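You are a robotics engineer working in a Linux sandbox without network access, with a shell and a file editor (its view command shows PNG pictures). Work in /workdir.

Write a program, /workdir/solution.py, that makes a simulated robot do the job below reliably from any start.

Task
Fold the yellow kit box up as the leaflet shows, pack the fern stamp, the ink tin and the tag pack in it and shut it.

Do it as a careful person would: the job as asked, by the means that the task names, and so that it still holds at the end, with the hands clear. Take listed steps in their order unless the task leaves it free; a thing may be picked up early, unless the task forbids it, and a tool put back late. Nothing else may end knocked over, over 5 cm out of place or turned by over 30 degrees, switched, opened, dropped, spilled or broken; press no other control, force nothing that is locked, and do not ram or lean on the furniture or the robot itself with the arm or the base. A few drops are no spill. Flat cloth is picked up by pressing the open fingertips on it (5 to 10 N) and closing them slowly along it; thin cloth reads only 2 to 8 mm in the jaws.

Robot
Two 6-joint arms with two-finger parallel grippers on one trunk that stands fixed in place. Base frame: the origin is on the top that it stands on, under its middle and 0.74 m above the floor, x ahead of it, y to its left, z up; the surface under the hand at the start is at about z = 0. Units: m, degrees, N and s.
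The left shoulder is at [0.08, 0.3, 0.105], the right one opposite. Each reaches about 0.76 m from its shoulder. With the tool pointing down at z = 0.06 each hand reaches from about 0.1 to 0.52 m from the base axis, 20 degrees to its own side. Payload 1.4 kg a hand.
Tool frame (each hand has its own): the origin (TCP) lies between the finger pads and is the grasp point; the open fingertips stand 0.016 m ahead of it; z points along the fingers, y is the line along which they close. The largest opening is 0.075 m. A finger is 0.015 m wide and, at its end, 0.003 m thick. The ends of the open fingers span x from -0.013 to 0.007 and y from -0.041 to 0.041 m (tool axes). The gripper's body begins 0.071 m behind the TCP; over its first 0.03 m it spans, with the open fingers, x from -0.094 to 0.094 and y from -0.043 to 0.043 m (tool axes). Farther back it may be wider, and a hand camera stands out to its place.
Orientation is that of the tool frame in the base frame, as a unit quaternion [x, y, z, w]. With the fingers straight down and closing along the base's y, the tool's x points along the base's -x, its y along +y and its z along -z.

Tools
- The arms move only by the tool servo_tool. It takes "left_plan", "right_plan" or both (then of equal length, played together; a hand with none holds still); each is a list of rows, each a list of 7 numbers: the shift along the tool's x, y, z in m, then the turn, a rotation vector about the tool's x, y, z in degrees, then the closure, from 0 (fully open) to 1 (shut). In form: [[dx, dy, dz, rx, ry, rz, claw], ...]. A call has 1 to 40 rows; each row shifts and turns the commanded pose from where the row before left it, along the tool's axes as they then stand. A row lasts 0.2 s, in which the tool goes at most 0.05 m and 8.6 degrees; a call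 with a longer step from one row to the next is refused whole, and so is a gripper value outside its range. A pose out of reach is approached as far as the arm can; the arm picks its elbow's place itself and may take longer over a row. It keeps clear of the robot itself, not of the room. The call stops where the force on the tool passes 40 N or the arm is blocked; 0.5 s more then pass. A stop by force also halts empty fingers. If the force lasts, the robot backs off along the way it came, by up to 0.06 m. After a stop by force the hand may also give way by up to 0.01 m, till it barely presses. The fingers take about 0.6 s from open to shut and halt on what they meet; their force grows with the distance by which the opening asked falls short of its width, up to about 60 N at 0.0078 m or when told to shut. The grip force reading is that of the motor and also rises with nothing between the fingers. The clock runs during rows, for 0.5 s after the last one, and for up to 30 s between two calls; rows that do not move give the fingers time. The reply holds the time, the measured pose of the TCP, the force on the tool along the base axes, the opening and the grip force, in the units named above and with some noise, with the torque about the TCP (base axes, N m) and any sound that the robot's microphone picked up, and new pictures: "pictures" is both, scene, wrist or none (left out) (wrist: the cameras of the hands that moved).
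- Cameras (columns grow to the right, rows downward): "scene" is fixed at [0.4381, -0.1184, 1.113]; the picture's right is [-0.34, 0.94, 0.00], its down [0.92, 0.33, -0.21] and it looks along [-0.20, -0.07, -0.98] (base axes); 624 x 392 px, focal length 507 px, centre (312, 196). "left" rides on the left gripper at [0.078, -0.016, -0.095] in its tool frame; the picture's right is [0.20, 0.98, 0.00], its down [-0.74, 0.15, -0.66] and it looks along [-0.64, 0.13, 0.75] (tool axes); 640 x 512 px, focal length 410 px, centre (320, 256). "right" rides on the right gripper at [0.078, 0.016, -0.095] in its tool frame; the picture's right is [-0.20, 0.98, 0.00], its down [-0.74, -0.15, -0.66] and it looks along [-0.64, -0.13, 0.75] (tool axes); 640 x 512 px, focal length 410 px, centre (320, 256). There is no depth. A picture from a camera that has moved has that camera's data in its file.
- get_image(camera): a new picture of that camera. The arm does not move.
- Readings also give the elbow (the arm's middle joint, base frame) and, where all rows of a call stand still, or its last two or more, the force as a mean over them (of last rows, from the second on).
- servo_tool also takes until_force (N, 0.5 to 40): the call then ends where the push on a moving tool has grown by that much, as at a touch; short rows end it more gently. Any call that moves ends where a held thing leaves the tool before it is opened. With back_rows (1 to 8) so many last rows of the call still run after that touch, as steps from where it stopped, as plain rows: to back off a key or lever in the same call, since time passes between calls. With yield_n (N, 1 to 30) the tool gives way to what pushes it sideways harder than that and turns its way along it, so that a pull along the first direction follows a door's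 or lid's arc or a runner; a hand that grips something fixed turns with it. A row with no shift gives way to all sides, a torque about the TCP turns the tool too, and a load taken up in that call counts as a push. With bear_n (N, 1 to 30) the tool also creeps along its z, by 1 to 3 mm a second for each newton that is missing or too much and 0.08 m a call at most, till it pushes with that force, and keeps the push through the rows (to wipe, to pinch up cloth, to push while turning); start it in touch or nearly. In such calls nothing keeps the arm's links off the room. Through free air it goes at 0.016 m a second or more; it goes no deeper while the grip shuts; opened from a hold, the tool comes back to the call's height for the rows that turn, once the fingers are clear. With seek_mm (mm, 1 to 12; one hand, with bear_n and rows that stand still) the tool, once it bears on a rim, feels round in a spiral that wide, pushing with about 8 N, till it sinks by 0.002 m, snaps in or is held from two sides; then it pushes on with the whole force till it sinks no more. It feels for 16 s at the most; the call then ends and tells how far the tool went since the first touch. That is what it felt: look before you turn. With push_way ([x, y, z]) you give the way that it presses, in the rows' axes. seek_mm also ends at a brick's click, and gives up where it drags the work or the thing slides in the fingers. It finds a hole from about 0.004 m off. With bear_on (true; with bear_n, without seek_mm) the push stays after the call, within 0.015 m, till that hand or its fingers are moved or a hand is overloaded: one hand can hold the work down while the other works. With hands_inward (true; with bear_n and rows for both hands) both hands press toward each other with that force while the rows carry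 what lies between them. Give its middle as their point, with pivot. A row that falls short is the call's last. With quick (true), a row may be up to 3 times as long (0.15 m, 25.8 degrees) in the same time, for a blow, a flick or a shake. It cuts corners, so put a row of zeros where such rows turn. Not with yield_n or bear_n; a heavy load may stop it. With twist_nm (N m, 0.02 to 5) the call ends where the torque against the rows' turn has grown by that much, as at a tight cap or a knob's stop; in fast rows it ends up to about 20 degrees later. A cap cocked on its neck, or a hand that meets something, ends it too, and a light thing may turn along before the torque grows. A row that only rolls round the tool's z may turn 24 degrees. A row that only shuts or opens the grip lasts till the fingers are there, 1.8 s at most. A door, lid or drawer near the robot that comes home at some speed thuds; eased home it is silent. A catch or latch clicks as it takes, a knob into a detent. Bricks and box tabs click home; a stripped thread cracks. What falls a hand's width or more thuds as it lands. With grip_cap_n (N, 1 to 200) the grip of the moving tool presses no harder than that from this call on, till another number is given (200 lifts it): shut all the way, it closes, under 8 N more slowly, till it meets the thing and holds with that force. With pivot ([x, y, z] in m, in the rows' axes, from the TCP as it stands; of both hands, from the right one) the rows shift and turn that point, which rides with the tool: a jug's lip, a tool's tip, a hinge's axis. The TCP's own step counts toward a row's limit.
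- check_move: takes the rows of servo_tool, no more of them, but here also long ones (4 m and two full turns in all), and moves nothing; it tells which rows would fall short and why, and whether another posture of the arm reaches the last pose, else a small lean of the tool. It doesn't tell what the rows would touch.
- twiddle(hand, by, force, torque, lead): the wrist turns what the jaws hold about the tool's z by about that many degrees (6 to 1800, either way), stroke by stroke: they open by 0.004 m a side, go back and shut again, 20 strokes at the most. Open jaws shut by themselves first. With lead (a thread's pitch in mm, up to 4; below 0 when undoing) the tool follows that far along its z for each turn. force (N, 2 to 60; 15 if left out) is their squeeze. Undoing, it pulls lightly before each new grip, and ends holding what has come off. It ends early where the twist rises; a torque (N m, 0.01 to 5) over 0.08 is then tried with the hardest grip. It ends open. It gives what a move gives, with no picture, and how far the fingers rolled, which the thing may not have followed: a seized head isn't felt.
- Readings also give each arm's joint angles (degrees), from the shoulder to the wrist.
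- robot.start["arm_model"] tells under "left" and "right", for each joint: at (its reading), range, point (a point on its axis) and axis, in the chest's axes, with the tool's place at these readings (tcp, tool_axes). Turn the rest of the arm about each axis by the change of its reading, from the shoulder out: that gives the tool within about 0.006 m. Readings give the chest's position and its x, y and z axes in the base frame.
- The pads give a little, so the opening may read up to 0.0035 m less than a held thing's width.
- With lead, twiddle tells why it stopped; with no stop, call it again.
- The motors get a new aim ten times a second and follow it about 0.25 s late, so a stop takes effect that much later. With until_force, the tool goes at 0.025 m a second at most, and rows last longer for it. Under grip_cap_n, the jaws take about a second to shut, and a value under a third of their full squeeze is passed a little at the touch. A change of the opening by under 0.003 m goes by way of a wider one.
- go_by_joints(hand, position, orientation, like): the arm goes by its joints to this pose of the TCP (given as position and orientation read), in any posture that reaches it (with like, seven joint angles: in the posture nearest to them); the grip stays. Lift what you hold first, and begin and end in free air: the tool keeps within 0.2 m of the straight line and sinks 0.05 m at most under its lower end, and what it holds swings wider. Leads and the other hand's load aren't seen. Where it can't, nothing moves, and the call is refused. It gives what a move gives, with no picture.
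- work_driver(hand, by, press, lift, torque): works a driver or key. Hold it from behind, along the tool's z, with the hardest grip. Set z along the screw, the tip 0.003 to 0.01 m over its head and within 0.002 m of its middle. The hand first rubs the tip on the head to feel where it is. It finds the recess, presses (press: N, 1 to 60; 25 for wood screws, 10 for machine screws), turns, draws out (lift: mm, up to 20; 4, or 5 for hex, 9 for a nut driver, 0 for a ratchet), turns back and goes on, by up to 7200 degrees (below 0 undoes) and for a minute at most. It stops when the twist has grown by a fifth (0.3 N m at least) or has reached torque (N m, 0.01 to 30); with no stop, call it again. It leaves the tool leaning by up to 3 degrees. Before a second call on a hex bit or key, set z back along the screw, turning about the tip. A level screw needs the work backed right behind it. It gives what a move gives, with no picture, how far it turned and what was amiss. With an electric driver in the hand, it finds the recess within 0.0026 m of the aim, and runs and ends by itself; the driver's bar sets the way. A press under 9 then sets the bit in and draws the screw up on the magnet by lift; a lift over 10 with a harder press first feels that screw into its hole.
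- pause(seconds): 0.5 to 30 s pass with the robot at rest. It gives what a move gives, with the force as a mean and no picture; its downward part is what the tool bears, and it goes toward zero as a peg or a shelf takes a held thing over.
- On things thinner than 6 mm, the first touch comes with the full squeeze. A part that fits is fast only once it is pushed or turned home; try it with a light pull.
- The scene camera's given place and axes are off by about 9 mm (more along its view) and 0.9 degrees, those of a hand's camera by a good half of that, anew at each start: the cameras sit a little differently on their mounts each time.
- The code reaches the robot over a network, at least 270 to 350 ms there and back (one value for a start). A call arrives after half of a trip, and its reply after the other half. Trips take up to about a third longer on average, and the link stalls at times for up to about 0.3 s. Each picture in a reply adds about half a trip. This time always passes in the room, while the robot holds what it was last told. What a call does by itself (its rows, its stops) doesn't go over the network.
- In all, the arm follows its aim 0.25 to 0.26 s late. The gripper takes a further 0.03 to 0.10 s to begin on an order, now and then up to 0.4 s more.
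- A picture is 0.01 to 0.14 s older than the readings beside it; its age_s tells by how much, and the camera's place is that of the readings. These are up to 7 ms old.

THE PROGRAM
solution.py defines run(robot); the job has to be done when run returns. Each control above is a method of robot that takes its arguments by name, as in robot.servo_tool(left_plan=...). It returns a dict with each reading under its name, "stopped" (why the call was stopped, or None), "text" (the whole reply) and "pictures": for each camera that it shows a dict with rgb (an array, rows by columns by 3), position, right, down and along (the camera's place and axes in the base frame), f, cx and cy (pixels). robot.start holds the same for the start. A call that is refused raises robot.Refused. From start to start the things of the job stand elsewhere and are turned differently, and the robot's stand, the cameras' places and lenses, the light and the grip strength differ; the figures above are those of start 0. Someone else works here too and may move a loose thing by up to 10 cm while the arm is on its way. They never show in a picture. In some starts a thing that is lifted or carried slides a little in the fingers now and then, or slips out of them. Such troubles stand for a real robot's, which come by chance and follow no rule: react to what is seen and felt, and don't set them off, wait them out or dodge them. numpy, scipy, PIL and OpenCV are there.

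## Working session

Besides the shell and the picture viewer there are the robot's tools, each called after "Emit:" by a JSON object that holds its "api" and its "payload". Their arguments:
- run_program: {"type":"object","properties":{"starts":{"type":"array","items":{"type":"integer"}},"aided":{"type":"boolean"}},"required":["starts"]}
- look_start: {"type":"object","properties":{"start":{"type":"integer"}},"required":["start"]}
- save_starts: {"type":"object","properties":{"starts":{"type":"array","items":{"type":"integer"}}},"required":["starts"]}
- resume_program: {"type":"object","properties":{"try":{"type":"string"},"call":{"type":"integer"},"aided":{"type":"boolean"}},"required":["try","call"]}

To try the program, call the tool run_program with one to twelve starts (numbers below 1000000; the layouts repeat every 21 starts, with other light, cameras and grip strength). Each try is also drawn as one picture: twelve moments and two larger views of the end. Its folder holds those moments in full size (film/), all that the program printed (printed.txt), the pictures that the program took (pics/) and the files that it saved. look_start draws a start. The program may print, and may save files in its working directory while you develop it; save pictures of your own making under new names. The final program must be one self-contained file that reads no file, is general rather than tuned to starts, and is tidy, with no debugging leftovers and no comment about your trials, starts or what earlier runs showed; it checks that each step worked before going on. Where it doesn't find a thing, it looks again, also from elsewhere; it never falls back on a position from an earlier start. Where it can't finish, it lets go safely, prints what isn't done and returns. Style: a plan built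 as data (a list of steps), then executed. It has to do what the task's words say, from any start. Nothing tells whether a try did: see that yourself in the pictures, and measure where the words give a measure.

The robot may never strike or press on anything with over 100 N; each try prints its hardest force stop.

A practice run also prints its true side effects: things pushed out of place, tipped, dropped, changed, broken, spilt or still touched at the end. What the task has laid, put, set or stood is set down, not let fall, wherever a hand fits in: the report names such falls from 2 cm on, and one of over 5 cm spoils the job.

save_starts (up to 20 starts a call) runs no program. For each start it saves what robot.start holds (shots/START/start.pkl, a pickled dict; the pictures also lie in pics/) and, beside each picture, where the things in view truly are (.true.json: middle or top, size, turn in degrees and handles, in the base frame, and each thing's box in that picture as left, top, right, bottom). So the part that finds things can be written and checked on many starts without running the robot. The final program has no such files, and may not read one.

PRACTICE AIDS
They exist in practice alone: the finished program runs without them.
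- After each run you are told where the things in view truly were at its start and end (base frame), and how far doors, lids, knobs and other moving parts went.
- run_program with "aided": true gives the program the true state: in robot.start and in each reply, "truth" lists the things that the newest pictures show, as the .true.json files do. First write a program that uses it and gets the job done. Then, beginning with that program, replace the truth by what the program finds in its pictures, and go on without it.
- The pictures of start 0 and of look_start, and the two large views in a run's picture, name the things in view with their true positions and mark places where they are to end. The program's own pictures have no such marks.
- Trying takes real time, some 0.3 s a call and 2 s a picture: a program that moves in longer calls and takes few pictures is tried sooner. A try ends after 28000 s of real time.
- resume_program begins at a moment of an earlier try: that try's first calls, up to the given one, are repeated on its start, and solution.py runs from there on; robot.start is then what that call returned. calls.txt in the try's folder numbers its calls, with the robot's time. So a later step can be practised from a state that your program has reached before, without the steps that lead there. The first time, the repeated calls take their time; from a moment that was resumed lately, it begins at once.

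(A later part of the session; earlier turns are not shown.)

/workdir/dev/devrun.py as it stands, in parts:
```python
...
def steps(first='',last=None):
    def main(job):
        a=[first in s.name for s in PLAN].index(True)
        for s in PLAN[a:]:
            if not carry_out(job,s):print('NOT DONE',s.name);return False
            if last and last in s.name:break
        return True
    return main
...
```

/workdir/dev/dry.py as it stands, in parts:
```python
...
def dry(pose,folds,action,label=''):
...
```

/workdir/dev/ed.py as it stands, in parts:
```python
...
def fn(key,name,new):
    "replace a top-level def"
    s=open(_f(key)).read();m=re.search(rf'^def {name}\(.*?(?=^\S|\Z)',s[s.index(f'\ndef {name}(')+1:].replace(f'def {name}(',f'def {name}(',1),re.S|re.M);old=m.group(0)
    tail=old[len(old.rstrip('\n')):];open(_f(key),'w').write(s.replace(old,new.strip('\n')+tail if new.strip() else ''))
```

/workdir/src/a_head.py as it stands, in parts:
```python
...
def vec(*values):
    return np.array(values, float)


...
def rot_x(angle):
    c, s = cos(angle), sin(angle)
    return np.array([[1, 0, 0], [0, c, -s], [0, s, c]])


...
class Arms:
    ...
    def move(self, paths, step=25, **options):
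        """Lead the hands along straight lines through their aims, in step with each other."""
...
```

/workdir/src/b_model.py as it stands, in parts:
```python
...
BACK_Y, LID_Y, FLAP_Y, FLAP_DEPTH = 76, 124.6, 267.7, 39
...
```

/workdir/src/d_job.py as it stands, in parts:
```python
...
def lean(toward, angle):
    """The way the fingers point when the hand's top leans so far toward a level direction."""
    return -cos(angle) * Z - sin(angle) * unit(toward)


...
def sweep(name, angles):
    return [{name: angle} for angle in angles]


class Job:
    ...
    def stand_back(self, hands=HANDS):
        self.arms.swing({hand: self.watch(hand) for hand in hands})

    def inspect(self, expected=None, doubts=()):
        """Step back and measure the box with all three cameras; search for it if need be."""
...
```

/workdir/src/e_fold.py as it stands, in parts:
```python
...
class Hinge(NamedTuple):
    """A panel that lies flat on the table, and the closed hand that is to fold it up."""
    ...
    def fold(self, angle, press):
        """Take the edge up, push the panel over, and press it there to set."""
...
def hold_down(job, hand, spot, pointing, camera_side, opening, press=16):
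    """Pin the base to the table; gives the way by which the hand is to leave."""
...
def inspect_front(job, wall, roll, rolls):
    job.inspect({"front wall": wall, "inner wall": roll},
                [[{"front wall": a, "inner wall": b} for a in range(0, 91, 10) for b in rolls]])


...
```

```bash
cd /workdir; cat src/b_model.py src/c_vision.py
```

```text
# ---------------------------------------------------------------- shapes

CARD = 2.8
SIDE_X, SIDE_DEPTH = 86.8, 47.9
EAR_Y = 73.4
FRONT_Y, TOP_Y, INNER_Y, INNER_DEPTH = -76.9, -124.7, -131.4, 46.1
BACK_Y, LID_Y, FLAP_Y, FLAP_DEPTH = 76, 124.6, 267.7, 39
WING_X, WING_DEPTH = 81.7, 40
SLOTS = [[(a, -73), (a, -67.5), (b, -67.5), (b, -73)] for a, b in ((29, 66), (-66, -29))]
SIGN = {"left": -1, "right": 1}     # along the box's x


class Panel(NamedTuple):
    parent: str
    crease: tuple       # a point of its crease in the flat blank
    axis: tuple         # it folds up about this
    outline: list


def blank_panels():
    def mirrored(*half):
        return list(half) + [(-x, y) for x, y in reversed(half)]

    panels = {
        "base": Panel("", (0, 0), (1, 0), mirrored((SIDE_X, FRONT_Y), (SIDE_X, BACK_Y))),
        "front wall": Panel("base", (0, FRONT_Y), (-1, 0), mirrored((88, TOP_Y), (88, FRONT_Y))),
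        "wall top": Panel("front wall", (0, TOP_Y), (-1, 0), mirrored((83.5, INNER_Y), (83.5, TOP_Y))),
        "inner wall": Panel("wall top", (0, INNER_Y), (-1, 0), mirrored(
            (30, -177.5), (32, -180.5), (63, -180.5), (65, -177.5), (80, -177.5), (83.5, INNER_Y))),
        "back wall": Panel("base", (0, BACK_Y), (1, 0), mirrored((SIDE_X, BACK_Y), (SIDE_X, LID_Y))),
        "lid": Panel("back wall", (0, LID_Y), (1, 0), mirrored((WING_X, LID_Y), (WING_X, FLAP_Y))),
        "flap": Panel("lid", (0, FLAP_Y), (1, 0), mirrored((78, FLAP_Y), (65, FLAP_Y + FLAP_DEPTH)))}
    for name, sign in SIGN.items():
        def placed(*outline):
            return [(sign * x, y) for x, y in outline][::sign]

        panels[name + " side"] = Panel("base", (sign * SIDE_X, 0), (0, -sign), placed(
            (SIDE_X, -EAR_Y), (134.7, -EAR_Y), (134.7, EAR_Y), (SIDE_X, EAR_Y)))
        panels[name + " front ear"] = Panel(name + " side", (0, -EAR_Y), (-1, 0), placed(
            (89.5, -132.7), (122, -132.7), (132.7, -113), (132.7, -EAR_Y), (89.5, -EAR_Y)))
        panels[name + " back ear"] = Panel(name + " side", (0, EAR_Y), (1, 0), placed(
            (89.5, EAR_Y), (132.7, EAR_Y), (132.7, 110), (122, 128.2), (89.5, 128.2)))
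        panels[name + " wing"] = Panel("lid", (sign * WING_X, 0), (0, -sign), placed(
            (WING_X, 130.5), (93, 134.3), (104.4, 145.6), (114.3, 159.8), (121.7, 176), (121.7, 246),
            (WING_X, 261.5)))
    return panels


PANELS = blank_panels()
FOLDS = [name for name in PANELS if name not in ("base", "wall top")]   # the inner wall's fold includes the top's


def panel_frames(folds):
    """For each panel, the turn and shift that take it from the flat blank to its place."""
    top = min(90, folds["inner wall"])
    angles = {**folds, "wall top": top, "inner wall": folds["inner wall"] - top}
    frames = {"base": (np.eye(3), vec(0, 0, 1.6))}
    for name, panel in PANELS.items():
        if panel.parent:
            angle = angles[name]
            fold = rot_x(panel.axis[0] * angle) if panel.axis[0] else rot_y(panel.axis[1] * angle)
            crease = vec(*panel.crease, 0)
            axes, shift = frames[panel.parent]
            frames[name] = axes @ fold, shift + axes @ (crease - fold @ crease)
    return frames


def panel_corners(folds):
    return [np.pad(PANELS[name].outline, ((0, 0), (0, 1))) @ axes.T + shift
            for name, (axes, shift) in panel_frames(folds).items()]


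def rim_samples(name, spacing=3.5):
    """Rows of point, direction, outward direction and 'is a crease' along a panel's rim."""
    others = [np.array(panel.outline, "f4") for other, panel in PANELS.items() if other != name]
    rows = []
    for ring in [PANELS[name].outline] + (SLOTS if name == "base" else []):
        for start, end in zip(np.array(ring, float), np.roll(ring, -1, 0)):
            length = np.linalg.norm(end - start)
            along = (end - start) / length
            out = vec(along[1], -along[0])
            count = int((length - 2) / spacing)
            for share in (np.arange(count) + .5) / max(count, 1):
                point = start + along * (1 + (length - 2) * share)
                crease = any(cv2.pointPolygonTest(o, tuple(point + .5 * out), False) > 0 for o in others)
                rows.append([*point, 0, *along, 0, *out, 0, crease])
    return np.array(rows)


def hull_planes(outline):
    hull = cv2.convexHull(np.array(outline, "f4"))[:, 0].astype(float)
    normals = np.array([unit((y, -x)) for x, y in np.roll(hull, -1, 0) - hull])
    return normals, (normals * hull).sum(1)


RIMS = {name: rim_samples(name) for name in PANELS}
HULLS = {name: hull_planes(panel.outline) for name, panel in PANELS.items()}

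# Sections of a finger: tool z, least and greatest tool x, thickness.
FINGER_SECTIONS = [(16, -5.6, 6, 2.5), (8, -12.5, 6.5, 4), (-11, -29, 6.5, 7.5), (-24, -41, 6.5, 13),
                   (-34, -58, 7, 17.5), (-42, -90, 7, 22), (-60, -94, 7, 26)]
# The outline of a finger as its own camera sees it, from the pad.
FINGER_OUTLINE = np.array([(6.3, 18.5, -38), (6, 7.5, -11), (6, 2.9, 14.7), (5.7, 2.2, 16),
                           (5.7, .1, 16), (-5.5, .1, 16), (-22.2, .2, -4), (-40.4, 1.6, -24)])


def block(xs, ys, zs):
    return np.array([(x, y, z) for x in xs for y in ys for z in zs], float)


def rod(start, end, radius):
    axes = frame(end - start, (.1, 1, .01))
    ring = np.array([axes @ (cos(a), sin(a), 0) for a in range(0, 360, 45)]) * radius
    return np.vstack([ring + start - axes[:, 2] * radius, ring + end + axes[:, 2] * radius])


def arm_shapes(hand, q, opening, whole=True):
    """Convex pieces of the gripper, and with whole of the rest of the arm too."""
    (shoulder, elbow, wrist, knuckle, tcp), axes = arm_links(hand, q)
    pieces = [block((-88, 0), (-48, 48), (-85, -60))]
    for sign in (1, -1):
        rings = [block((low, high), (sign * opening / 2, sign * (opening / 2 + thick)), (z,))
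                 for z, low, high, thick in FINGER_SECTIONS]
        pieces += [np.vstack(pair) for pair in zip(rings, rings[1:])]
    if whole:
        camera_y = -16 * SIDE[hand]
        pieces += [block((-20, 98), (camera_y - 15, camera_y + 15), (-119, -92)),
                   rod(vec(-44, 0, -115), vec(-44, 0, -170), 32)]
    pieces = [piece @ axes.T + tcp for piece in pieces]
    if whole:
        pieces += [rod(shoulder, elbow, 45), rod(elbow, wrist, 55), rod(wrist, knuckle, 48)]
    return pieces


# ---------------------------------------------------------------- pictures

class Camera(NamedTuple):
    axes: np.ndarray        # rows: right, down, along
    place: np.ndarray
    focal: float
    centre: np.ndarray

    def project(self, points):
        local = (points - self.place) @ self.axes.T
        return local[..., :2] / np.maximum(local[..., 2:], 1) * self.focal + self.centre

    def carried(self, axes, shift):
        """This camera after a turn about the origin and a shift."""
        return self._replace(axes=self.axes @ axes.T, place=axes @ self.place + shift)

    def within(self, axes, origin):
        """This camera as told in another frame."""
        return self.carried(axes.T, -axes.T @ origin)

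    def nudged(self, error, pivot=None):
        pivot = self.place if pivot is None else pivot
        axes = turn(error[3:])
        return self.carried(axes, pivot - axes @ pivot + error[:3])

    def cover(self, shape, pieces):
        """The pixels that these convex pieces cover."""
        mask = np.zeros(shape, "u1")
        for piece in pieces:
            piece = piece[(piece - self.place) @ self.axes[2] > 8]
            if len(piece) > 2:
                cv2.fillConvexPoly(mask, cv2.convexHull(self.project(piece).clip(-4000, 4000).round().astype("i4")), 1)
        return mask


class Shot:
    """A picture with the readings that go with it."""

    def __init__(self, name, picture, reply):
        self.name = name
        self.camera = Camera(orthonormal(np.array([picture[key] for key in ("right", "down", "along")])),
                             np.array(picture["position"]) * 1000, picture["f"],
                             vec(picture["cx"], picture["cy"]) - .5)
        self.joints = {hand: read_joints(reply, hand) for hand in HANDS}
        self.openings = {hand: reply[hand + "_width"] * 1000 for hand in HANDS}
        self.rgb = cv2.GaussianBlur(np.asarray(picture["rgb"], "f4"), (0, 0), .7)
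        red, green, blue = cv2.split(self.rgb)
        self.yellow = np.clip(((np.minimum(red, green * 1.2) - blue) / (red + 6) - .42) / .2, 0, 1)
        self.light = (red + green) / 2 + 4
        self.hidden = np.zeros(self.light.shape, "u1")


def sample(image, pixels):
    pixels = pixels.astype("f4")
    return cv2.remap(image, pixels[..., 0], pixels[..., 1], cv2.INTER_LINEAR, borderMode=cv2.BORDER_REPLICATE)


def grown(mask, pixels):
    return cv2.dilate(mask.astype("u1"), cv2.getStructuringElement(cv2.MORPH_ELLIPSE, (2 * pixels + 1,) * 2))


# ---------------------------------------------------------------- fitting edges

OUTLINE, CUT, SHADE = range(3)      # card before the room, a cut edge before card, card before card


class Edges(NamedTuple):
    pixels: np.ndarray
    normals: np.ndarray
    weights: np.ndarray
    kinds: np.ndarray
    points: np.ndarray = None       # in the flat blank
    panels: np.ndarray = None


def first_card(frames, eye, points, own, margin=0):
    """The share of the way from the eye to each point at which another panel is met."""
    nearest = np.full(len(points), np.inf)
    for index, (name, (axes, shift)) in enumerate(frames.items()):
        start, rays = (eye - shift) @ axes, (points - eye) @ axes
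        normals, limits = HULLS[name]
        for face in (-CARD / 2, CARD / 2):
            share = (face - start[2]) / np.where(np.abs(rays[:, 2]) < 1e-9, 1e-9, rays[:, 2])
            spots = start[:2] + share[:, None] * rays[:, :2]
            met = (share > 0) & ((spots @ normals.T - limits).max(1) < margin) & (own != index)
            nearest = np.where(met, np.minimum(nearest, share), nearest)
    return nearest


def box_edges(shot, camera, folds):
    """The edges of the box that a camera, told in the box frame, should show."""
    frames = panel_frames(folds)
    parts = []
    for index, (name, (axes, shift)) in enumerate(frames.items()):
        rim = RIMS[name]
        flat = rim[:, :3] + Z * np.sign((camera.place - shift) @ axes[:, 2]) * CARD / 2
        parts.append((flat, flat @ axes.T + shift, rim[:, 3:6] @ axes.T, rim[:, 6:9] @ axes.T,
                      rim[:, 9] > 0, np.full(len(rim), index)))
    columns = [np.concatenate(column) for column in zip(*parts)]
    pixels = camera.project(columns[1])
    seen = ((columns[1] - camera.place) @ camera.axes[2] > 25) \
        & (pixels > 3).all(1) & (pixels < np.array(shot.hidden.shape[::-1]) - 4).all(1)
    seen[seen] = shot.hidden[pixels[seen, 1].astype(int), pixels[seen, 0].astype(int)] == 0
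    flat, points, along, out, crease, own, pixels = (column[seen] for column in columns + [pixels])

    distance = np.linalg.norm(points - camera.place, axis=1)
    scale = camera.focal / distance
    tangents = camera.project(points + along) - pixels
    lengths = np.linalg.norm(tangents, axis=1) + 1e-9
    normals = tangents[:, ::-1] * (1, -1) / lengths[:, None]
    breadth = ((camera.project(points + out) - pixels) * normals).sum(1)
    normals *= np.sign(breadth)[:, None]
    beyond = points + normals @ camera.axes[:2] * (4 + 2 / scale)[:, None]
    backed = np.isfinite(first_card(frames, camera.place, beyond, own))
    cut_width = (out * (camera.place - points)).sum(1) / distance * CARD * scale
    kinds = np.where(backed, np.where(cut_width > 1.2, CUT, SHADE), OUTLINE)
    seen = (first_card(frames, camera.place, points, own, .5) > 1 - 2.5 / distance) \
        & (np.abs(breadth) > .12 * scale) & ~(backed & crease)
    return Edges(*(column[seen] for column in (pixels, normals, np.minimum(1, lengths / 1.5), kinds, flat, own)))


def profiles(image, edges, reach):
    """The image across each edge point."""
    pixels = edges.pixels[:, None] + edges.normals[:, None] * np.arange(-reach - 4, reach + 5)[:, None]
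    aside = edges.normals[:, None, ::-1] * (-1.5, 1.5)
    return sum(sample(image, pixels + k * aside) for k in (-1, 0, 1)) / 3


def strongest(steps, belief):
    """The four likeliest edges of each profile: how likely each is, and where."""
    before, middle, after = steps[:, :-2], steps[:, 1:-1], steps[:, 2:]
    belief = np.minimum(2, belief[:, 1:-1]) * ((middle >= before) & (middle > after))
    fine = np.clip(.5 * (before - after) / np.minimum(before - 2 * middle + after, -1e-6), -.5, .5)
    places = np.arange(middle.shape[1]) - middle.shape[1] // 2 + fine
    best = np.argsort(-belief, 1)[:, :4]
    return np.take_along_axis(belief, best, 1).clip(0, 1), np.take_along_axis(places, best, 1)


def card_steps(shot, edges, reach):
    if not len(edges.pixels):
        return np.zeros((0, 4)), np.zeros((0, 4))
    yellow, light = profiles(shot.yellow, edges, reach), profiles(shot.light, edges, reach)
    card = yellow * light
    drop = (card[:, 3:-5] - card[:, 5:-3]) / light[:, 1:-7]
    shade = 2 * np.abs(light[:, 3:-5] - light[:, 5:-3]) / (light[:, 3:-5] + light[:, 5:-3])
    shaded = edges.kinds[:, None] == SHADE
    belief = np.where(shaded, np.minimum(shade * 5 - .15, .7) * yellow[:, 7:-1], drop * 2.2 - .12)
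    return strongest(np.where(shaded, shade, drop), belief * yellow[:, 1:-7])


class Match(NamedTuple):
    """Model edges beside the edges found near them."""
    weights: np.ndarray
    kinds: np.ndarray
    slopes: np.ndarray      # pixels across the edge per unit of each unknown
    belief: np.ndarray
    places: np.ndarray


class Fit(NamedTuple):
    score: float
    values: np.ndarray
    information: np.ndarray
    share: float            # of the clear edges that were found


def slopes_of(pixels_at, values, edges):
    return np.column_stack([((pixels_at(values + .01 * d) - edges.pixels) * edges.normals).sum(1) / .01
                            for d in np.eye(len(values))])


def descend(match, values, change, widths):
    """Draw the model to the found edges, minding those within ever smaller widths."""
    for width in widths:
        pull = match.belief * np.exp(-.5 * ((match.places - (match.slopes @ change)[:, None]) / width) ** 2)
        total = pull.sum(1)
        goal = (pull * match.places).sum(1) / (total + 1e-9)
        trust = match.weights * total / (total + .15) / (2 * width * width)
        information = (match.slopes.T * trust) @ match.slopes + np.eye(len(values))
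        change = np.linalg.solve(information, match.slopes.T @ (trust * goal) - values)
    found = match.weights * np.minimum(1, 1.5 * pull.max(1, initial=0))
    clear = match.kinds != SHADE
    score = found.sum() - .3 * match.weights[clear].sum() - 1.5 * ((values + change) ** 2).sum()
    return Fit(score, values + change, information, found[clear].sum() / (match.weights[clear].sum() + 3))


def align(count, match_at, reach):
    """The best values of so many unknowns, each with a prior of 0 +- 1."""
    origin = np.zeros(count)
    match = match_at(origin, reach)
    widths = np.geomspace(.43 * reach, 3, 8)
    guesses = np.random.default_rng(0).normal(size=(48, count)) * .9
    guesses[:3] = 0
    rough = [descend(match, origin, guess, widths[i % 3:]) for i, guess in enumerate(guesses)]
    seeds = [origin]
    for fit in sorted(rough, key=lambda fit: -fit.score):
        apart = [np.abs(match.slopes @ (fit.values - seed)).sum() / (len(match.kinds) + 1) for seed in seeds]
        if len(seeds) < 4 and min(apart) > 2.5:
            seeds.append(fit.values)
    fits = []
    for values in seeds:
        for near, widths in ((24, (8, 6, 4, 3)), (10, (3, 2, 2)), (6, (1.5, 1.2, 1.2))):
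            fit = descend(match_at(values, near), values, origin, widths)
            values = fit.values
        fits.append(fit)
    return max(fits, key=lambda fit: fit.score)


def mount_error(shot, mount):
    """How a hand's camera truly sits, from where it shows its own fingers."""
    spread = vec(4.5, 3.5, 5, .35, .35, .35)
    rows = [((start + (end - start) * share + Y * shot.openings[shot.name] / 2) * (1, sign, 1),
             unit(end - start) * (sign, 1, sign))
            for sign in (1, -1) for start, end in zip(FINGER_OUTLINE, FINGER_OUTLINE[1:])
            for count in [max(3, int(np.linalg.norm(end - start)))] for share in (np.arange(count) + .5) / count]
    points, along = map(np.array, zip(*rows))

    def pixels_at(values, points=points):
        return mount.nudged(values * spread).project(points)

    def match_at(values, reach):
        pixels = pixels_at(values)
        normals = np.array([unit((-y, x)) for x, y in pixels_at(values, points + .1 * along) - pixels])
        edges = Edges(pixels, normals, np.ones(len(points)), np.full(len(points), OUTLINE))
        light = profiles(np.log(shot.light + 6), edges, reach)
        rise = light[:, 5:-3] - light[:, 3:-5]
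        return Match(edges.weights, edges.kinds, slopes_of(pixels_at, values, edges),
                     *strongest(np.abs(rise), np.maximum(rise, -.5 * rise) * 4 - .15))

    return align(6, match_at, 60).values * spread


# ---------------------------------------------------------------- the table from above

CELL = 3
GRID_X, GRID_Y = np.arange(-60, 760, CELL), np.arange(-720, 560, CELL)


def cell_of(points):
    """Column and row in a map of the table."""
    return (np.asarray(points)[..., 1::-1] - (GRID_Y[0], GRID_X[0])) / CELL


def from_above(image, camera, height=0, outside=0):
    """A picture laid out on a level plane: rows along x, columns along y."""
    x, y = np.meshgrid(GRID_X, GRID_Y, indexing="ij")
    pixels = camera.project(np.dstack([x, y, np.full(x.shape, height)])).astype("f4")
    return cv2.remap(image.astype("f4"), pixels[..., 0], pixels[..., 1], cv2.INTER_LINEAR, borderValue=outside)


def stencil(outlines, radius):
    """A small map, with the origin in its middle, in which the outlines are filled."""
    half = int(radius / CELL)
    mask = np.zeros((2 * half + 1,) * 2, "u1")
    for outline in outlines:
        cv2.fillPoly(mask, [(outline[:, 1::-1] / CELL + half).round().astype("i4")], 1)
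    return mask


def overlap(chart, pattern):
    return cv2.filter2D(chart.astype("f4"), -1, pattern.astype("f4"), borderType=cv2.BORDER_CONSTANT)


# ---------------------------------------------------------------- keeping track

class Tracker:
    """Estimates the box's pose and folds together with the errors of the arms and cameras."""

    BOX, SCENE, ANGLES = np.arange(3), np.arange(3, 9), np.arange(21, 21 + len(FOLDS))
    OFFSETS = {"left": np.arange(9, 15), "right": np.arange(15, 21)}
    OFFSET_SPREAD = vec(1, 1, 1, 2.2, 2.2, 2.2)
    SHOT_SPREAD = vec(.7, .7, .7, .25, .25, .25)

    def __init__(self, start):
        self.state = np.zeros(21 + len(FOLDS))
        spread = np.r_[30, 30, 5, 6, 6, 12, .6, .6, .6, self.OFFSET_SPREAD, self.OFFSET_SPREAD, [.3] * len(FOLDS)]
        self.cov = np.diag(spread ** 2)
        self.given_mounts = {}
        for hand in HANDS:
            tcp, axes = read_pose(start, hand)
            self.given_mounts[hand] = Shot(hand, start["pictures"][hand], start).camera.within(axes, tcp)
        self.mounts = dict(self.given_mounts)

    @property
    def pose(self):
        return self.state[self.BOX]

    @property
    def folds(self):
        return dict(zip(FOLDS, self.state[self.ANGLES]))

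    def reset(self, indices, values, spread):
        self.state[indices] = values
        self.cov[indices] = 0
        self.cov[:, indices] = 0
        self.cov[indices, indices] = np.square(spread)

    def expect_pose(self, spread, pose=None):
        self.reset(self.BOX, self.pose if pose is None else pose, (spread, spread, spread / 3))

    def expect_folds(self, folds, spread=6):
        for name, angle in folds.items():
            self.reset(self.ANGLES[FOLDS.index(name)], angle, spread)

    def camera(self, shot, state=None, error=np.zeros(6)):
        state = self.state if state is None else state
        if shot.name == "scene":
            return shot.camera.nudged(state[self.SCENE]).nudged(error, vec(*state[:2], 0))
        given = self.given_mounts[shot.name]
        axes = shot.camera.axes.T @ given.axes
        read = inverse(shot.name, shot.camera.place - axes @ given.place, axes)[0]
        tcp, axes = forward(shot.name, read + state[self.OFFSETS[shot.name]])
        return self.mounts[shot.name].carried(axes, tcp).nudged(error, tcp)

    def box_view(self, shot, state, error=np.zeros(6)):
        """The camera in the box frame, and the folds."""
        camera = self.camera(shot, state, error).within(rot_z(state[2]), vec(*state[:2], 0))
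        return camera, dict(zip(FOLDS, state[self.ANGLES]))

    def mark_arms(self, shot):
        pieces = [piece for hand in HANDS for piece in arm_shapes(
            hand, shot.joints[hand] + self.state[self.OFFSETS[hand]], shot.openings[hand], hand != shot.name)]
        shot.hidden = grown(self.camera(shot).cover(shot.light.shape, pieces), 5)

    def fit_mount(self, hand, shots):
        given = self.given_mounts[hand]
        self.mounts[hand] = given.nudged(np.median([mount_error(shot, given) for shot in shots], 0))

    def search(self, shot):
        """Find the box anywhere on the table by its outline; tells how much of it is yellow."""
        self.mark_arms(shot)
        camera = self.camera(shot)
        chart = from_above((shot.yellow - .5) * (1 - shot.hidden), camera)
        ray = vec(260, -80, 0) - camera.place
        best = (-np.inf,)
        for yaw in range(-180, 180, 3):
            corners = [outline @ rot_z(yaw).T for outline in panel_corners(self.folds)]
            inside = stencil([c - np.outer(c[:, 2] / ray[2], ray) for c in corners], 340).astype("f4")
            score = overlap(chart, 2 * inside - grown(inside, 4))
            row, column = np.unravel_index(score.argmax(), score.shape)
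            if score.max() > best[0]:
                share = .5 + overlap(chart, inside)[row, column] / inside.sum()
                best = score.max(), (GRID_X[row], GRID_Y[column], yaw), share
        self.expect_pose(30, best[1])
        return best[2]

    def fit(self, shots, reach):
        size = len(self.state)
        root = np.linalg.cholesky(self.cov + 1e-9 * np.eye(size))

        def match_one(number, shot, values, reach):
            def view(values):
                error = values[size + 6 * number:][:6] * self.SHOT_SPREAD
                return self.box_view(shot, self.state + root @ values[:size], error)

            def pixels_at(values):
                camera, folds = view(values)
                axes, shifts = (np.array(part)[edges.panels] for part in zip(*panel_frames(folds).values()))
                return camera.project(np.einsum("nij,nj->ni", axes, edges.points) + shifts)

            edges = box_edges(shot, *view(values))
            return edges.weights, edges.kinds, slopes_of(pixels_at, values, edges), *card_steps(shot, edges, reach)

        def match_at(values, reach):
            parts = [match_one(number, shot, values, reach) for number, shot in enumerate(shots)]
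            return Match(*map(np.concatenate, zip(*parts)))

        fit = align(size + 6 * len(shots), match_at, reach)
        prior = np.eye(len(fit.values))
        cov = np.linalg.inv(prior + (fit.information - prior) / 4)[:size, :size]   # neighbouring points err alike
        return fit, self.state + root @ fit.values[:size], root @ cov @ root.T

    def support(self, shots, state):
        """How well the pictures bear out a state, by its edges and by its area."""
        total = 0
        for shot in shots:
            camera, folds = self.box_view(shot, state)
            edges = box_edges(shot, camera, folds)
            belief, places = card_steps(shot, edges, 6)
            found = np.minimum(1, 1.5 * (belief * np.exp(-.5 * (places / 2.2) ** 2)).max(1, initial=0))
            total += edges.weights @ (found - .3 * (edges.kinds != SHADE))
            area = camera.cover(shot.light.shape, panel_corners(folds)) > shot.hidden
            total += (shot.yellow[area] - .5).sum() / 60
        return total

    def update(self, shots, doubts=(), reach=50):
        """Fit the estimate to pictures; doubts lists, fold by fold, other states worth trying."""
        for shot in shots:
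            self.mark_arms(shot)
        for indices in self.OFFSETS.values():
            self.cov[indices, indices] += (.03 * self.OFFSET_SPREAD) ** 2
        fit, state, cov = self.fit(shots, reach)
        better = {}
        for options in doubts:
            states = [state] + [self.with_folds(state, option) for option in options]
            choice = np.argmax([self.support(shots, s) - 4 * (s is not state) for s in states])
            if choice:
                state = states[choice]
                better.update(options[choice - 1])
        if better:
            self.expect_folds(better, 4)
            fit, state, cov = self.fit(shots, reach)
        if fit.share > .5:
            self.state, self.cov = state, cov
        return fit.share

    def with_folds(self, state, folds):
        state = state.copy()
        state[self.ANGLES[[FOLDS.index(name) for name in folds]]] = list(folds.values())
        return state
```

```bash
cd /workdir; cat dev/b.py dev/devrun.py dev/tap.py; cat /tmp/a.py; cat o; ls dev; ls runs 2>/dev/null | tail; ls
```

```text
# b.py [-r RUN CALL] [first [last]] | [-x exp.py]
import sys,pickle,glob
a=sys.argv[1:];src=''.join(open(f).read() for f in sorted(glob.glob('/workdir/src/*.py')))
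if a[:1]!=['final']:
    src+=''.join(open('/workdir/dev/'+f).read() for f in('tap.py','devrun.py'))
    if a[:1]==['-r']:
        e=[e for e in pickle.load(open(sorted(glob.glob(f'/workdir/runs/{a[1]}*'))[0]+'/log.pkl','rb')) if e['n']==int(a[2])][0];src+=f"RESUME=({e['n']},{e['keep']!r})\n";a=a[3:]
    src+=open('/workdir/dev/'+a[1]).read() if a[:1]==['-x'] else f"MAIN=steps(*{a!r})\n"
open('/workdir/solution.py','w').write(src);compile(src,'s','exec')

import traceback,zlib
def _short(n):return {'flap':'LF','left wing':'LLW','right wing':'RLW'}.get(n) or ''.join(w[0] for w in n.split()).upper()
def _snap(job):
    cp=lambda o,*skip:{k:v for k,v in o.__dict__.items() if k not in skip}
    a=cp(job.arms,'robot','reply','heard');a['aim']={h:tuple(v) for h,v in a['aim'].items()};t=cp(job.tracker)
    for k in('mounts','given_mounts'):t[k]={h:tuple(v) for h,v in t[k].items()}
    return zlib.compress(pickle.dumps((cp(job,'robot','arms','tracker'),a,t,job.robot.T)))
def _restore(blob,robot):
    j,a,t,T=pickle.loads(zlib.decompress(blob));job=Job.__new__(Job);job.__dict__.update(j);job.robot=robot
    job.arms=Arms.__new__(Arms);job.arms.__dict__.update(a,robot=robot,heard='',aim={h:Aim(*v) for h,v in a['aim'].items()})
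    job.tracker=Tracker.__new__(Tracker);job.tracker.__dict__.update(t,**{k:{h:Camera(*v) for h,v in t[k].items()} for k in('mounts','given_mounts')})
    if robot:robot.T={**T,**robot.T};robot.shown={k:np.atleast_1d(v) for k,v in robot.T.items()};job.arms.reply=robot.start if 'left_position' in robot.start else robot.pause(seconds=.5)
    return job
_final_run=run;_update=Tracker.update;_carry=carry_out
def run(robot,resume=None,main=None,out='out.txt',quiet=False):
    resume=resume or globals().get('RESUME');main=main or globals().get('MAIN');so=sys.stdout
    if out:sys.stdout=open(out,'w')
    tap=Tap(robot,resume[0] if resume else 0);tap.quiet=quiet;job=_restore(resume[1],tap) if resume else Job(tap);tap.keep=lambda:_snap(job);fits=[]
    def update(s,shots,doubts=(),reach=50):
        f0=s.folds;sd=dict(zip(FOLDS,np.diag(s.cov)[s.ANGLES]**.5));fits.append(dict(n=tap.n,k=len(shots),keep=_snap(job),doubts=doubts,reach=reach))
        sh=_update(s,shots,doubts,reach);T=dict(tap.T);o=''
        if 'IW' in T and 'WT' in T:T['IW']=T['IW']+T['WT']
        e=wrap(s.pose-T['box'][[0,1,3]]) if 'box' in T else s.pose
        for n,v in s.folds.items():
            t=T.get(_short(n))
            if sd[n]>3 or (t is not None and abs(t-v)>4):o+=f" {_short(n)}~{v:.0f}"+(f"({t:.0f})" if t is not None and abs(t-v)>2 else '')
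        if o or sh<.7 or ('box' in T and np.abs(e).max()>3) or ('box' not in T and len(shots)>2):print(f"   @{tap.n} see{len(shots)} {sh:.2f} {e[0]:.1f},{e[1]:.1f},{e[2]:.1f}{o}")
        return sh
    Tracker.update=update
    def carry(job,step):
        if tap.log:tap.log[-1]['keep']=_snap(job)
        if 'HOOK' in globals():HOOK(job,step)
        print(f'== @{tap.n} {step.name}');return _carry(job,step._replace(tries=min(step.tries,globals().get('TRIES',2))))
    globals()['carry_out']=carry
    try:(main or steps())(job)
    except Exception:print(traceback.format_exc()[-700:])
    finally:
        if tap.log:tap.log[-1]['keep']=_snap(job)
        print(f'== @{tap.n} end t={job.arms.reply["t"]}')
        if out:pickle.dump(tap.log,open('log.pkl','wb'));pickle.dump(fits,open('fits.pkl','wb'));sys.stdout.close();sys.stdout=so
    return job
def steps(first='',last=None):
    def main(job):
        a=[first in s.name for s in PLAN].index(True)
        for s in PLAN[a:]:
            if not carry_out(job,s):print('NOT DONE',s.name);return False
            if last and last in s.name:break
        return True
    return main
def P(job,label,hand,*keys):
    T=job.robot.T;b=T['box'];B=rot_z(b[3]);O=vec(b[0],b[1],0);A=job.arms;f=lambda v,d=1:','.join(f'{a:.{d}f}' for a in v)
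    print(f"#{job.robot.n} t{A.reply['t']:.0f} {label} act {f((A.actual(hand)-O)@B)} lag {f((A.aim[hand].point-A.actual(hand))@B,0)} z {f((forward(hand,A.true_joints(hand))[1][:,2]@B*57.3)[:2],0)} F {f(A.force(hand)@B,0)} w{A.opening(hand):.1f} g{A.reply[hand+'_grip_force']:.0f} box {f(b[[0,1,3]],0)}",*[f'{k}={T.get(k,0):.1f}' for k in keys])
def stepwise(job,*K,hands=('right',),skip=('hold_down','settle','rub_up','lift_edge')):
    A=job.arms
    def move(s,paths,step=25,**o):
        h=list(paths)[0]
        if len(paths)>1 or h not in hands or inspect.stack(0)[1].function in skip:return _move(s,paths,step,**o)
        p=paths[h];p=[p] if isinstance(p,Aim) else p;q=job.robot.quiet;job.robot.quiet=True;i=0
        while i<len(p):
            n=1
            while i+n<len(p) and p[i+n] is p[i]:n+=1
            try:_move(s,{h:p[i:i+n]},step,**o)
            finally:P(job,'',h,*K);print(*[l+'\n' for l in s.reply['text'].split('\n') if any(w in l.lower() for w in('sound','click','heard'))],end='')
            i+=n
        job.robot.quiet=q
    Arms.move=move
_move=Arms.move
import sys,pickle,inspect
class Tap:
    "logs every call"
    def __init__(s,robot,n=0):
        s.robot=robot;s.start=robot.start;s.Refused=robot.Refused;s.n=n;s.log=[];s.T={};s.shown={};s.quiet=False;s.lastc={};s.keep=None;s.truth(s.start)
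    def truth(s,r):
        o=''
        for t in sorted(r.get('truth',[]),key=lambda t:t['name']):
            n=t['name']
            if 'now' in t and 'yellow' in n:k=''.join(w[0] for w in n.split()[3:]).upper();v=np.array([t['now']]);s.T[k]=t['now']
            elif n in('yellow kit box','fern stamp','ink tin','tag pack','goods board','yellow t-shirt'):k=n.split()[-1];v=s.T[k]=np.array([*np.array(t['centre'])*1000,t.get('yaw',0),t.get('tilt',0)])
            else:continue
            if k not in s.shown:s.shown[k]=v if len(v)>1 else v*0
            if np.abs(s.shown[k]-v).max()>(1.4 if len(v)>1 or abs(v[0])>3 or k[-1]=='E' else .6):o+=f" {k}={','.join(f'{a:.0f}' for a in v.round()+0)}";s.shown[k]=v
        return o
    def __getattr__(s,name):
        if name.startswith('__') or name=='robot':raise AttributeError(name)
        def call(**k):
            st=[f for f in inspect.stack(0)[1:] if f.function not in('_play','move','swing','wait','<module>','<listcomp>','shoot','<dictcomp>')];tag=st[0].function
            r=getattr(s.robot,name)(**k);s.n+=1;o=f"#{s.n} {tag} t{r.get('t',0):.0f}"
            for h in('left','right'):
                if h+'_plan' in k:o+=f" {h[0]}F{','.join(f'{a:.0f}' for a in np.round(r[h+'_contact_force'])+0)} w{r[h+'_width']*1000:.0f}"
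            tr=s.truth(r);c={a:round(v) for a,v in r.get('contacts',{}).items() if any(p in a for p in('root','body','motor','rod','cam','wrist','fore','upper','mast','mount','shirt')) and a!='shirt-table'}
            c,s.lastc={a:v for a,v in c.items() if v>s.lastc.get(a,0)*1.5+1},c
            snd=[l for l in r.get('text','').split('\n') if any(w in l.lower() for w in('sound','click','thud','heard'))]
            if not s.quiet and (tr or c or snd or r.get('stopped')):print(o,tr,c or '',r.get('stopped') or '',*snd)
            s.log.append(dict(n=s.n,tag=tag,r=r,T=dict(s.T),line=o,keep=s.keep and s.keep()));return r
        return call
exec(open('/workdir/dev/dry.py').read())
F={'left side':91,'right side':91,'flap':20,'left wing':20,'right wing':20}
for p in((200,-62,-90),(190,-115,-90),(212,-62,-90)):
  dry(p,F,lambda j:fold_flap(j,0),'flap');dry(p,F,lambda j:raise_back_wall(j,0),'BW')
  for s in HANDS:dry(p,F,lambda j:fold_wing(j,0,s),s)
  dry((330,-62,-90),F,lambda j:place_box(j,0,vec(*p),0),'slide')
dry((322,-62,-90),{},lambda j:(setattr(j.arms,'opening',lambda h:9),roll_over(j,0)),'roll')
#!/bin/bash
cd /workdir; d=$(ls -d runs/* | tail -1); echo $d; tail -n +${1:-1} $d/out.txt | cut -c1-230; grep -v '^$' $d/printed.txt | tail -5 | cut -c1-300
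b.py
c1.py
c2.py
c3.py
cal.pkl
cal.py
cl.py
d0.py
dbg.py
devrun.py
dry.py
e1.py
e10.py
e2.py
e3.py
e4.py
e5.py
e6.py
e7.py
e9.py
ed.py
kin.py
ld.py
lg.py
lib0.py
lib1.py
mock.py
model.py
mont.py
refit.py
rep.py
ru.py
show.py
sim.py
t.py
t2.py
t3.py
t4.py
t5.py
tap.py
tr.py
tx.py
vision.py
x1.py
047_start12
048_start12
049_start12
050_start12
051_start1
051_start12
051_start7
051_start8
052_start7
053_start7
dev
o
pics
runs
shots
solution.py
src
start0
t2
v
```

```bash
cd /workdir; cat dev/dry.py dev/ed.py; cat dev/e10.py; cat t2; cat dev/t2.py | head -60; nproc; ls runs/053_start7 runs/053_start7/film
```

```text
# kinematic dry run: dry(pose,folds,fn)
exec(open('/workdir/dev/cl.py').read())
def dry(pose,folds,action,label=''):
    job=Job(S);A=job.arms;T=job.tracker;T.expect_pose(1,vec(*pose));T.expect_folds(folds);W={};job.room_to_left=400
    job.glance=lambda *a,**k:None;A.settle=lambda *a,**k:None;A.wait=lambda s:None;A.actual=lambda h:A.aim[h].point;A.opening=lambda h:3
    def insp(expected=None,doubts=(),**k):job.stand_back();T.expect_folds(expected or {})
    job.inspect=insp
    def play(rows,goals,options):
        tag=[f.function for f in inspect.stack(0)[1:] if f.function not in('move','swing')][0];A.aim.update(goals)
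        def note(k,v,lim,txt=''):
            if v<min(lim,W.get((tag,k),(999,))[0]):W[tag,k]=(round(v),txt)
        for h,g in goals.items():note('lean'+h[0],-np.linalg.norm(rotvec_of(forward(h,g.but(force=ZERO).joints(h))[1].T@g.axes)),-2)
        n=max(map(len,rows.values()))
        for i in sorted({*range(n-1,-1,-max(2,n//6))}):
            for h in HANDS:
                if h in rows:A.joints[h]=rows[h][i][0];A.jaws[h]=rows[h][i][1]
                q=A.aim[h].but(force=ZERO).joints(h) if np.linalg.norm(A.aim[h].force)>4 else A.joints[h]
                S.d.qpos[S.qa[h]]=np.radians(q-SM.Q0);S.d.qpos[S.fa[h]]=A.jaws[h]/2000
                p,R=forward(h,q);c=p+R@(98,-16*SIDE[h],-105)
                if c[2]<220:note('cam'+h[0],np.linalg.norm((c-arm_base(h))[:2]),112)
            mujoco.mj_kinematics(S.m,S.d);d=dist(G['l'],G['r']);note('arms',d[0],42,d[1]+'-'+d[2]);d=dist(G['l']+G['r'],G['m']);note('mast',d[0],42,d[1])
    for h in HANDS:A.aim[h]=job.watch(h);A.joints[h]=A.aim[h].joints(h)
    A._play=play
    try:action(job)
    except Failure as e:print('FAIL',e)
    print(label,pose,'; '.join(f'{a} {b} {v[0]} {v[1]}' for (a,b),v in W.items()))
# helpers for editing the sources
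import re,glob
def _f(key):return glob.glob(f'/workdir/src/{key}_*.py')[0]
def rep(key,old,new):
    s=open(_f(key)).read();assert s.count(old)==1,(s.count(old),old);open(_f(key),'w').write(s.replace(old,new))
def fn(key,name,new):
    "replace a top-level def"
    s=open(_f(key)).read();m=re.search(rf'^def {name}\(.*?(?=^\S|\Z)',s[s.index(f'\ndef {name}(')+1:].replace(f'def {name}(',f'def {name}(',1),re.S|re.M);old=m.group(0)
    tail=old[len(old.rstrip('\n')):];open(_f(key),'w').write(s.replace(old,new.strip('\n')+tail if new.strip() else ''))
def MAIN(job):
    arms,hand=job.arms,'right'
    stepwise(job,'FW','WT','IW')
    def astride(height, opening, back=0, squeeze=False,z=0):
        return at_front(job, -82, height, back, opening, (0, z), -Y, squeeze)
    arms.move({hand: [astride(17, 27, 0,z=-2), astride(15, 27, -4,z=-2)]}, step=6,grip_cap_n=200)
    arms.move({hand: [astride(14, 11, -4,squeeze=True)] * 6}, step=8)
    a=arms.aim['left'].but(force=ZERO);arms.move({'left':[a,a.but(20*Z),a.but(20*Z-70*a.axes[:,2])]});job.stand_back(['left'])
    for b in(-4,-10,-16,-22,-27):
        arms.move({hand: [at_front(job,-72,16,b,9.5*cos(b)-30*sin(b),(0,-8),squeeze=True)] * 2}, step=8,grip_cap_n=20)
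    job.shoot('left')
    arms.move({hand: [at_front(job, -72, 16, 0, 9.5,squeeze=True)]+[at_front(job, -60, 16, 0, 31)] * 3 + [at_front(job, -62, 100, 4, 31)]})
    job.shoot('right')
#!/bin/bash
# t2 STEPS start start: replica runs side by side, problems only
cd /workdir; st=$1; shift; for s in "$@"; do timeout 570 python3 dev/t.py "$st" $s > /tmp/o$s 2>&1 & done; wait
for s in "$@"; do grep -h "{\|end\|NOT\|:\|shirt\|board\|###\|!!" /tmp/o$s | cut -c1-150 | head -${N:-14}; done
import json,numpy as np
for i in range(21):
    T={t['name']:t for t in json.load(open(f'../shots/{i}/pics/000_scene.true.json'))['things']}
    b=T.get('goods board');s=T.get('yellow t-shirt');k=T['yellow kit box']
    be=None if not b else round(b['centre'][1]*1000+50*abs(np.sin(np.radians(b['yaw'])))+135*abs(np.cos(np.radians(b['yaw']))))
    print(i,k['centre'][:2],k['yaw'],'board',b and (b['centre'][0],b['yaw']),be,'shirt',s and s['centre'][:2])
2
runs/053_start7:
calls.txt
film
film.png
fits.pkl
log.pkl
out.txt
pics
printed.txt
solution.py

runs/053_start7/film:
00_648s.png
01_648s.png
02_648s.png
03_648s.png
04_648s.png
05_648s.png
06_673s.png
07_673s.png
08_673s.png
09_673s.png
10_673s.png
11_673s.png
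```

```bash
cd /workdir; ./o | tail -30
```

```text
runs/053_start7
#313 t651  act 3.4,-86.7,16.8 lag -0,-2,0 z -22,0 F 1,-2,3 w27.0 g2 box 336,-64,-88 FW=88.7 WT=98.0 IW=55.6
#314 t652  act 3.4,-88.4,16.9 lag -0,-0,-2 z -22,-4 F -0,-1,3 w27.0 g3 box 336,-64,-88 FW=88.9 WT=98.0 IW=59.4
#315 t654  act 3.1,-87.0,17.8 lag -0,-1,-4 z -22,-4 F 1,-3,3 w8.9 g50 box 336,-64,-88 FW=90.5 WT=69.3 IW=110.8
#316 MAIN t657 lF0,0,-1 w0  box=339,-63,2,-88,0  
#318 t661  act 3.1,-77.4,16.2 lag 1,-5,-0 z -22,-3 F 1,-1,11 w8.9 g22 box 340,-63,-88 FW=90.5 WT=68.6 IW=111.4
#319 t663  act 3.0,-76.7,15.3 lag 2,-12,1 z -22,-7 F -0,-2,8 w11.0 g21 box 346,-62,-88 FW=90.5 WT=75.4 IW=104.9
#320 t665  act 4.1,-77.0,13.9 lag 1,-19,2 z -22,-11 F 1,-3,8 w13.7 g21 box 353,-61,-88 FW=90.5 WT=79.6 IW=100.8
heard: click, click
#321 t666  act 4.6,-78.0,12.6 lag 1,-19,3 z -22,-17 F 1,-4,8 w17.5 g23 box 354,-61,-88 FW=90.5 WT=79.8 IW=100.7
#322 t668  act 4.9,-77.6,12.7 lag 0,-19,3 z -22,-20 F -1,-3,7 w20.1 g22 box 354,-61,-88 FW=90.5 WT=79.8 IW=100.6
#324 t670  act 2.6,-77.5,14.4 lag -1,-1,2 z -22,-0 F -1,1,-1 w9.1 g16 box 336,-67,-89 FW=89.6 WT=80.0 IW=100.4
#325 t671  act 2.5,-66.1,14.3 lag -1,-0,2 z -22,-0 F -1,0,1 w31.2 g0 box 336,-67,-89 FW=89.5 WT=79.9 IW=99.1
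#326 t673  act -0.5,-65.0,99.4 lag 2,-3,1 z -22,3 F -1,1,0 w31.2 g0 box 336,-67,-89 FW=89.5 WT=79.9 IW=99.1
== @327 end t=672.8
```

View /workdir/runs/053_start7/film.png

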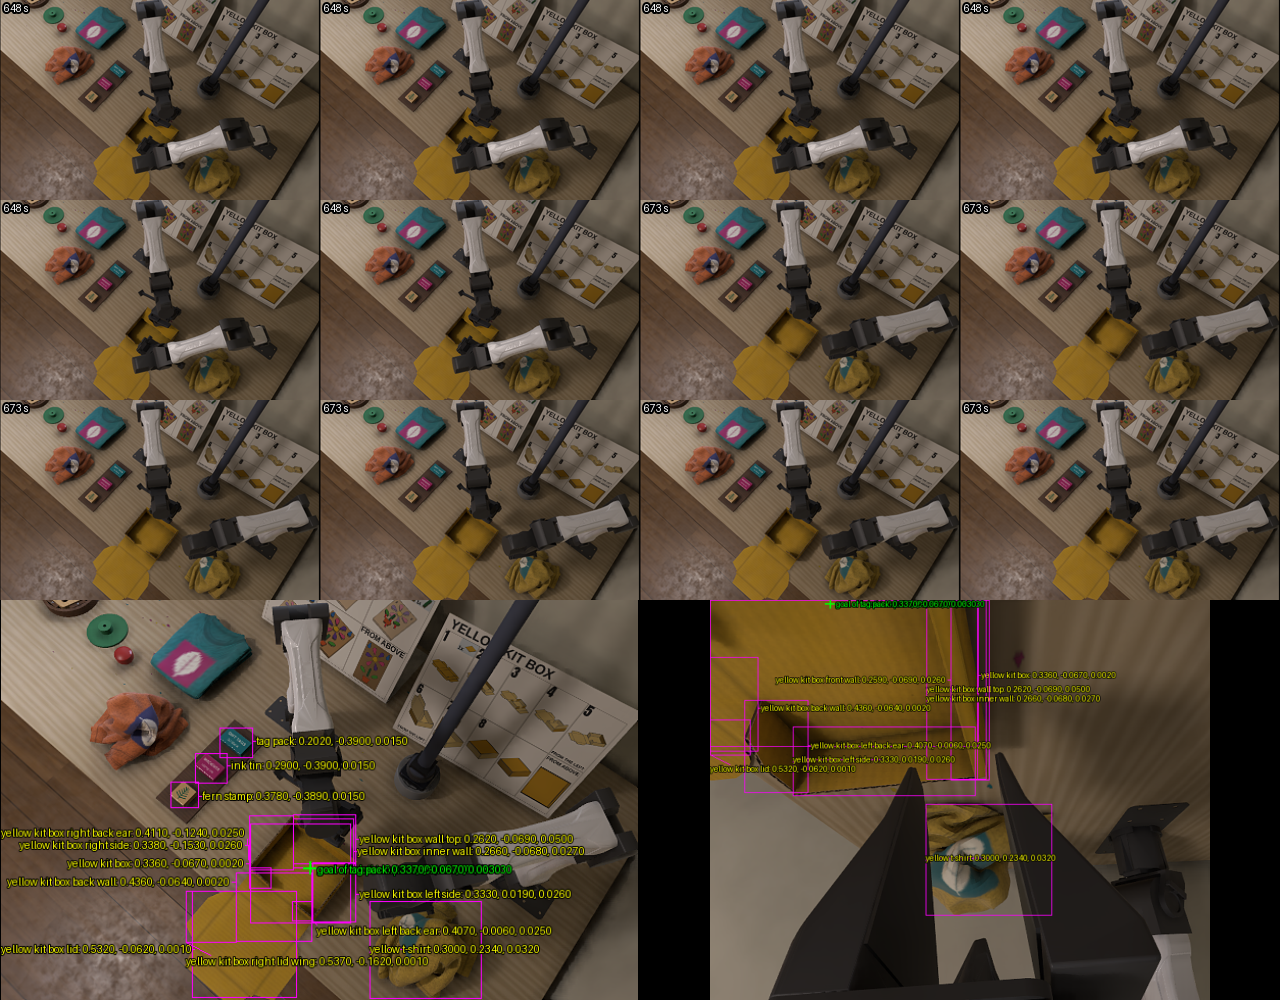

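```bash
cd /workdir; python3 dev/b.py; cat > /tmp/a.py <<'E'
exec(open('/workdir/dev/dry.py').read())
F={'left side':91,'right side':91,'flap':20,'left wing':20,'right wing':20}
def ff(job,hx,hy,hl,hb,cs,x,aside):
    away = hold_down(job, "left", (hx, hy), rot_x(hb)@lean(-X, hl), cs, 0, 22)
    Hinge(job, "right", ("flap",), vec(x, FLAP_Y, 0), Y, FLAP_DEPTH, X, aside, 10).fold(166, 6)
    job.stand_back(["right"])
    job.arms.move(away)
for p in((200,-62,-90),(200,-115,-90)):
  for a in((-55,180,35,0,-.2*X-Y,50,30),(-55,180,35,10,-.2*X-Y,40,30),(-55,190,35,14,-X,45,30),(-55,190,35,14,-X-Y,40,26),(-60,200,38,14,-X-Y,40,28)):
    dry(p,F,lambda j:ff(j,*a),str(a))
E
python3 /tmp/a.py 2>&1 | tail -12
```

```text
(-55, 180, 35, 0, array([-0.2, -1. , -0. ]), 50, 30) (200, -62, -90) fold leanr -6 
(-55, 180, 35, 10, array([-0.2, -1. , -0. ]), 40, 30) (200, -62, -90) fold leanr -7 
(-55, 190, 35, 14, array([-1., -0., -0.]), 45, 30) (200, -62, -90) fold arms 34 lbody-rbody; fold leanr -6 
(-55, 190, 35, 14, array([-1., -1., -0.]), 40, 26) (200, -62, -90) fold arms 17 lfingroot-rfingroot; fold leanr -12 
(-60, 200, 38, 14, array([-1., -1., -0.]), 40, 28) (200, -62, -90) fold arms 30 lfingroot-rfingroot; fold leanr -9 
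(-55, 180, 35, 0, array([-0.2, -1. , -0. ]), 50, 30) (200, -115, -90) fold leanr -7 
(-55, 180, 35, 10, array([-0.2, -1. , -0. ]), 40, 30) (200, -115, -90) fold leanr -7 
(-55, 190, 35, 14, array([-1., -0., -0.]), 45, 30) (200, -115, -90) fold arms 34 lbody-rbody; fold leanr -7 
(-55, 190, 35, 14, array([-1., -1., -0.]), 40, 26) (200, -115, -90) fold arms 17 lfingroot-rfingroot; fold leanr -9 
(-60, 200, 38, 14, array([-1., -1., -0.]), 40, 28) (200, -115, -90) fold arms 30 lfingroot-rfingroot; fold leanr -8 
```

```bash
cd /workdir; sed -i 's/^  for a in.*/  for a in((-40,180,35,10,-.2*X-Y,30,30),(-30,175,35,10,-.2*X-Y,25,30),(-25,165,35,14,-.2*X-Y,20,30),(-25,165,35,20,-.2*X-Y,15,30),(-20,160,30,24,-.2*X-Y,10,25)):/; s/,(200,-115,-90))/,)/' /tmp/a.py; python3 /tmp/a.py 2>&1 | tail -12
```

```text
(-40, 180, 35, 10, array([-0.2, -1. , -0. ]), 30, 30) (200, -62, -90) lift_edge arms 40 lbody-rbody; fold arms 21 lbody-rfingroot; fold leanr -8 
(-30, 175, 35, 10, array([-0.2, -1. , -0. ]), 25, 30) (200, -62, -90) lift_edge arms 33 lbody-rbody; fold arms 6 lbody-rfingroot; fold leanr -9 
(-25, 165, 35, 14, array([-0.2, -1. , -0. ]), 20, 30) (200, -62, -90) fold arms 6 lbody-rfingroot; fold leanr -9 
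(-25, 165, 35, 20, array([-0.2, -1. , -0. ]), 15, 30) (200, -62, -90) fold arms 12 lbody-rbody; fold leanr -10 
(-20, 160, 30, 24, array([-0.2, -1. , -0. ]), 10, 25) (200, -62, -90) lift_edge leanr -2 ; fold arms 2 lbody-rbody; fold leanr -12 
```

```bash
cd /workdir; cat > /tmp/e.py <<'E'
exec(open('/workdir/dev/ed.py').read())
fn('f','fold_flap','''
def fold_flap(job, attempt):
    away = hold_down(job, "left", (-48, 182), rot_x(10) @ lean(-X, 35), -.2 * X - Y, 0, 22)
    Hinge(job, "right", ("flap",), vec(34, FLAP_Y, 0), Y, FLAP_DEPTH, X, 30, 10).fold(166, 6 + attempt)
    job.stand_back(["right"])
    job.arms.move(away)
    job.inspect({"flap": 100}, [sweep("flap", range(0, 120, 4))])
''')
E
python3 /tmp/e.py
cat > dev/e11.py <<'E'
def MAIN(job):
    inspect_front(job,90,180,[180])
    steps('draw the lid')(job)
E
python3 dev/b.py -r 053 327 -x e11.py
```

```text
(no output)
```

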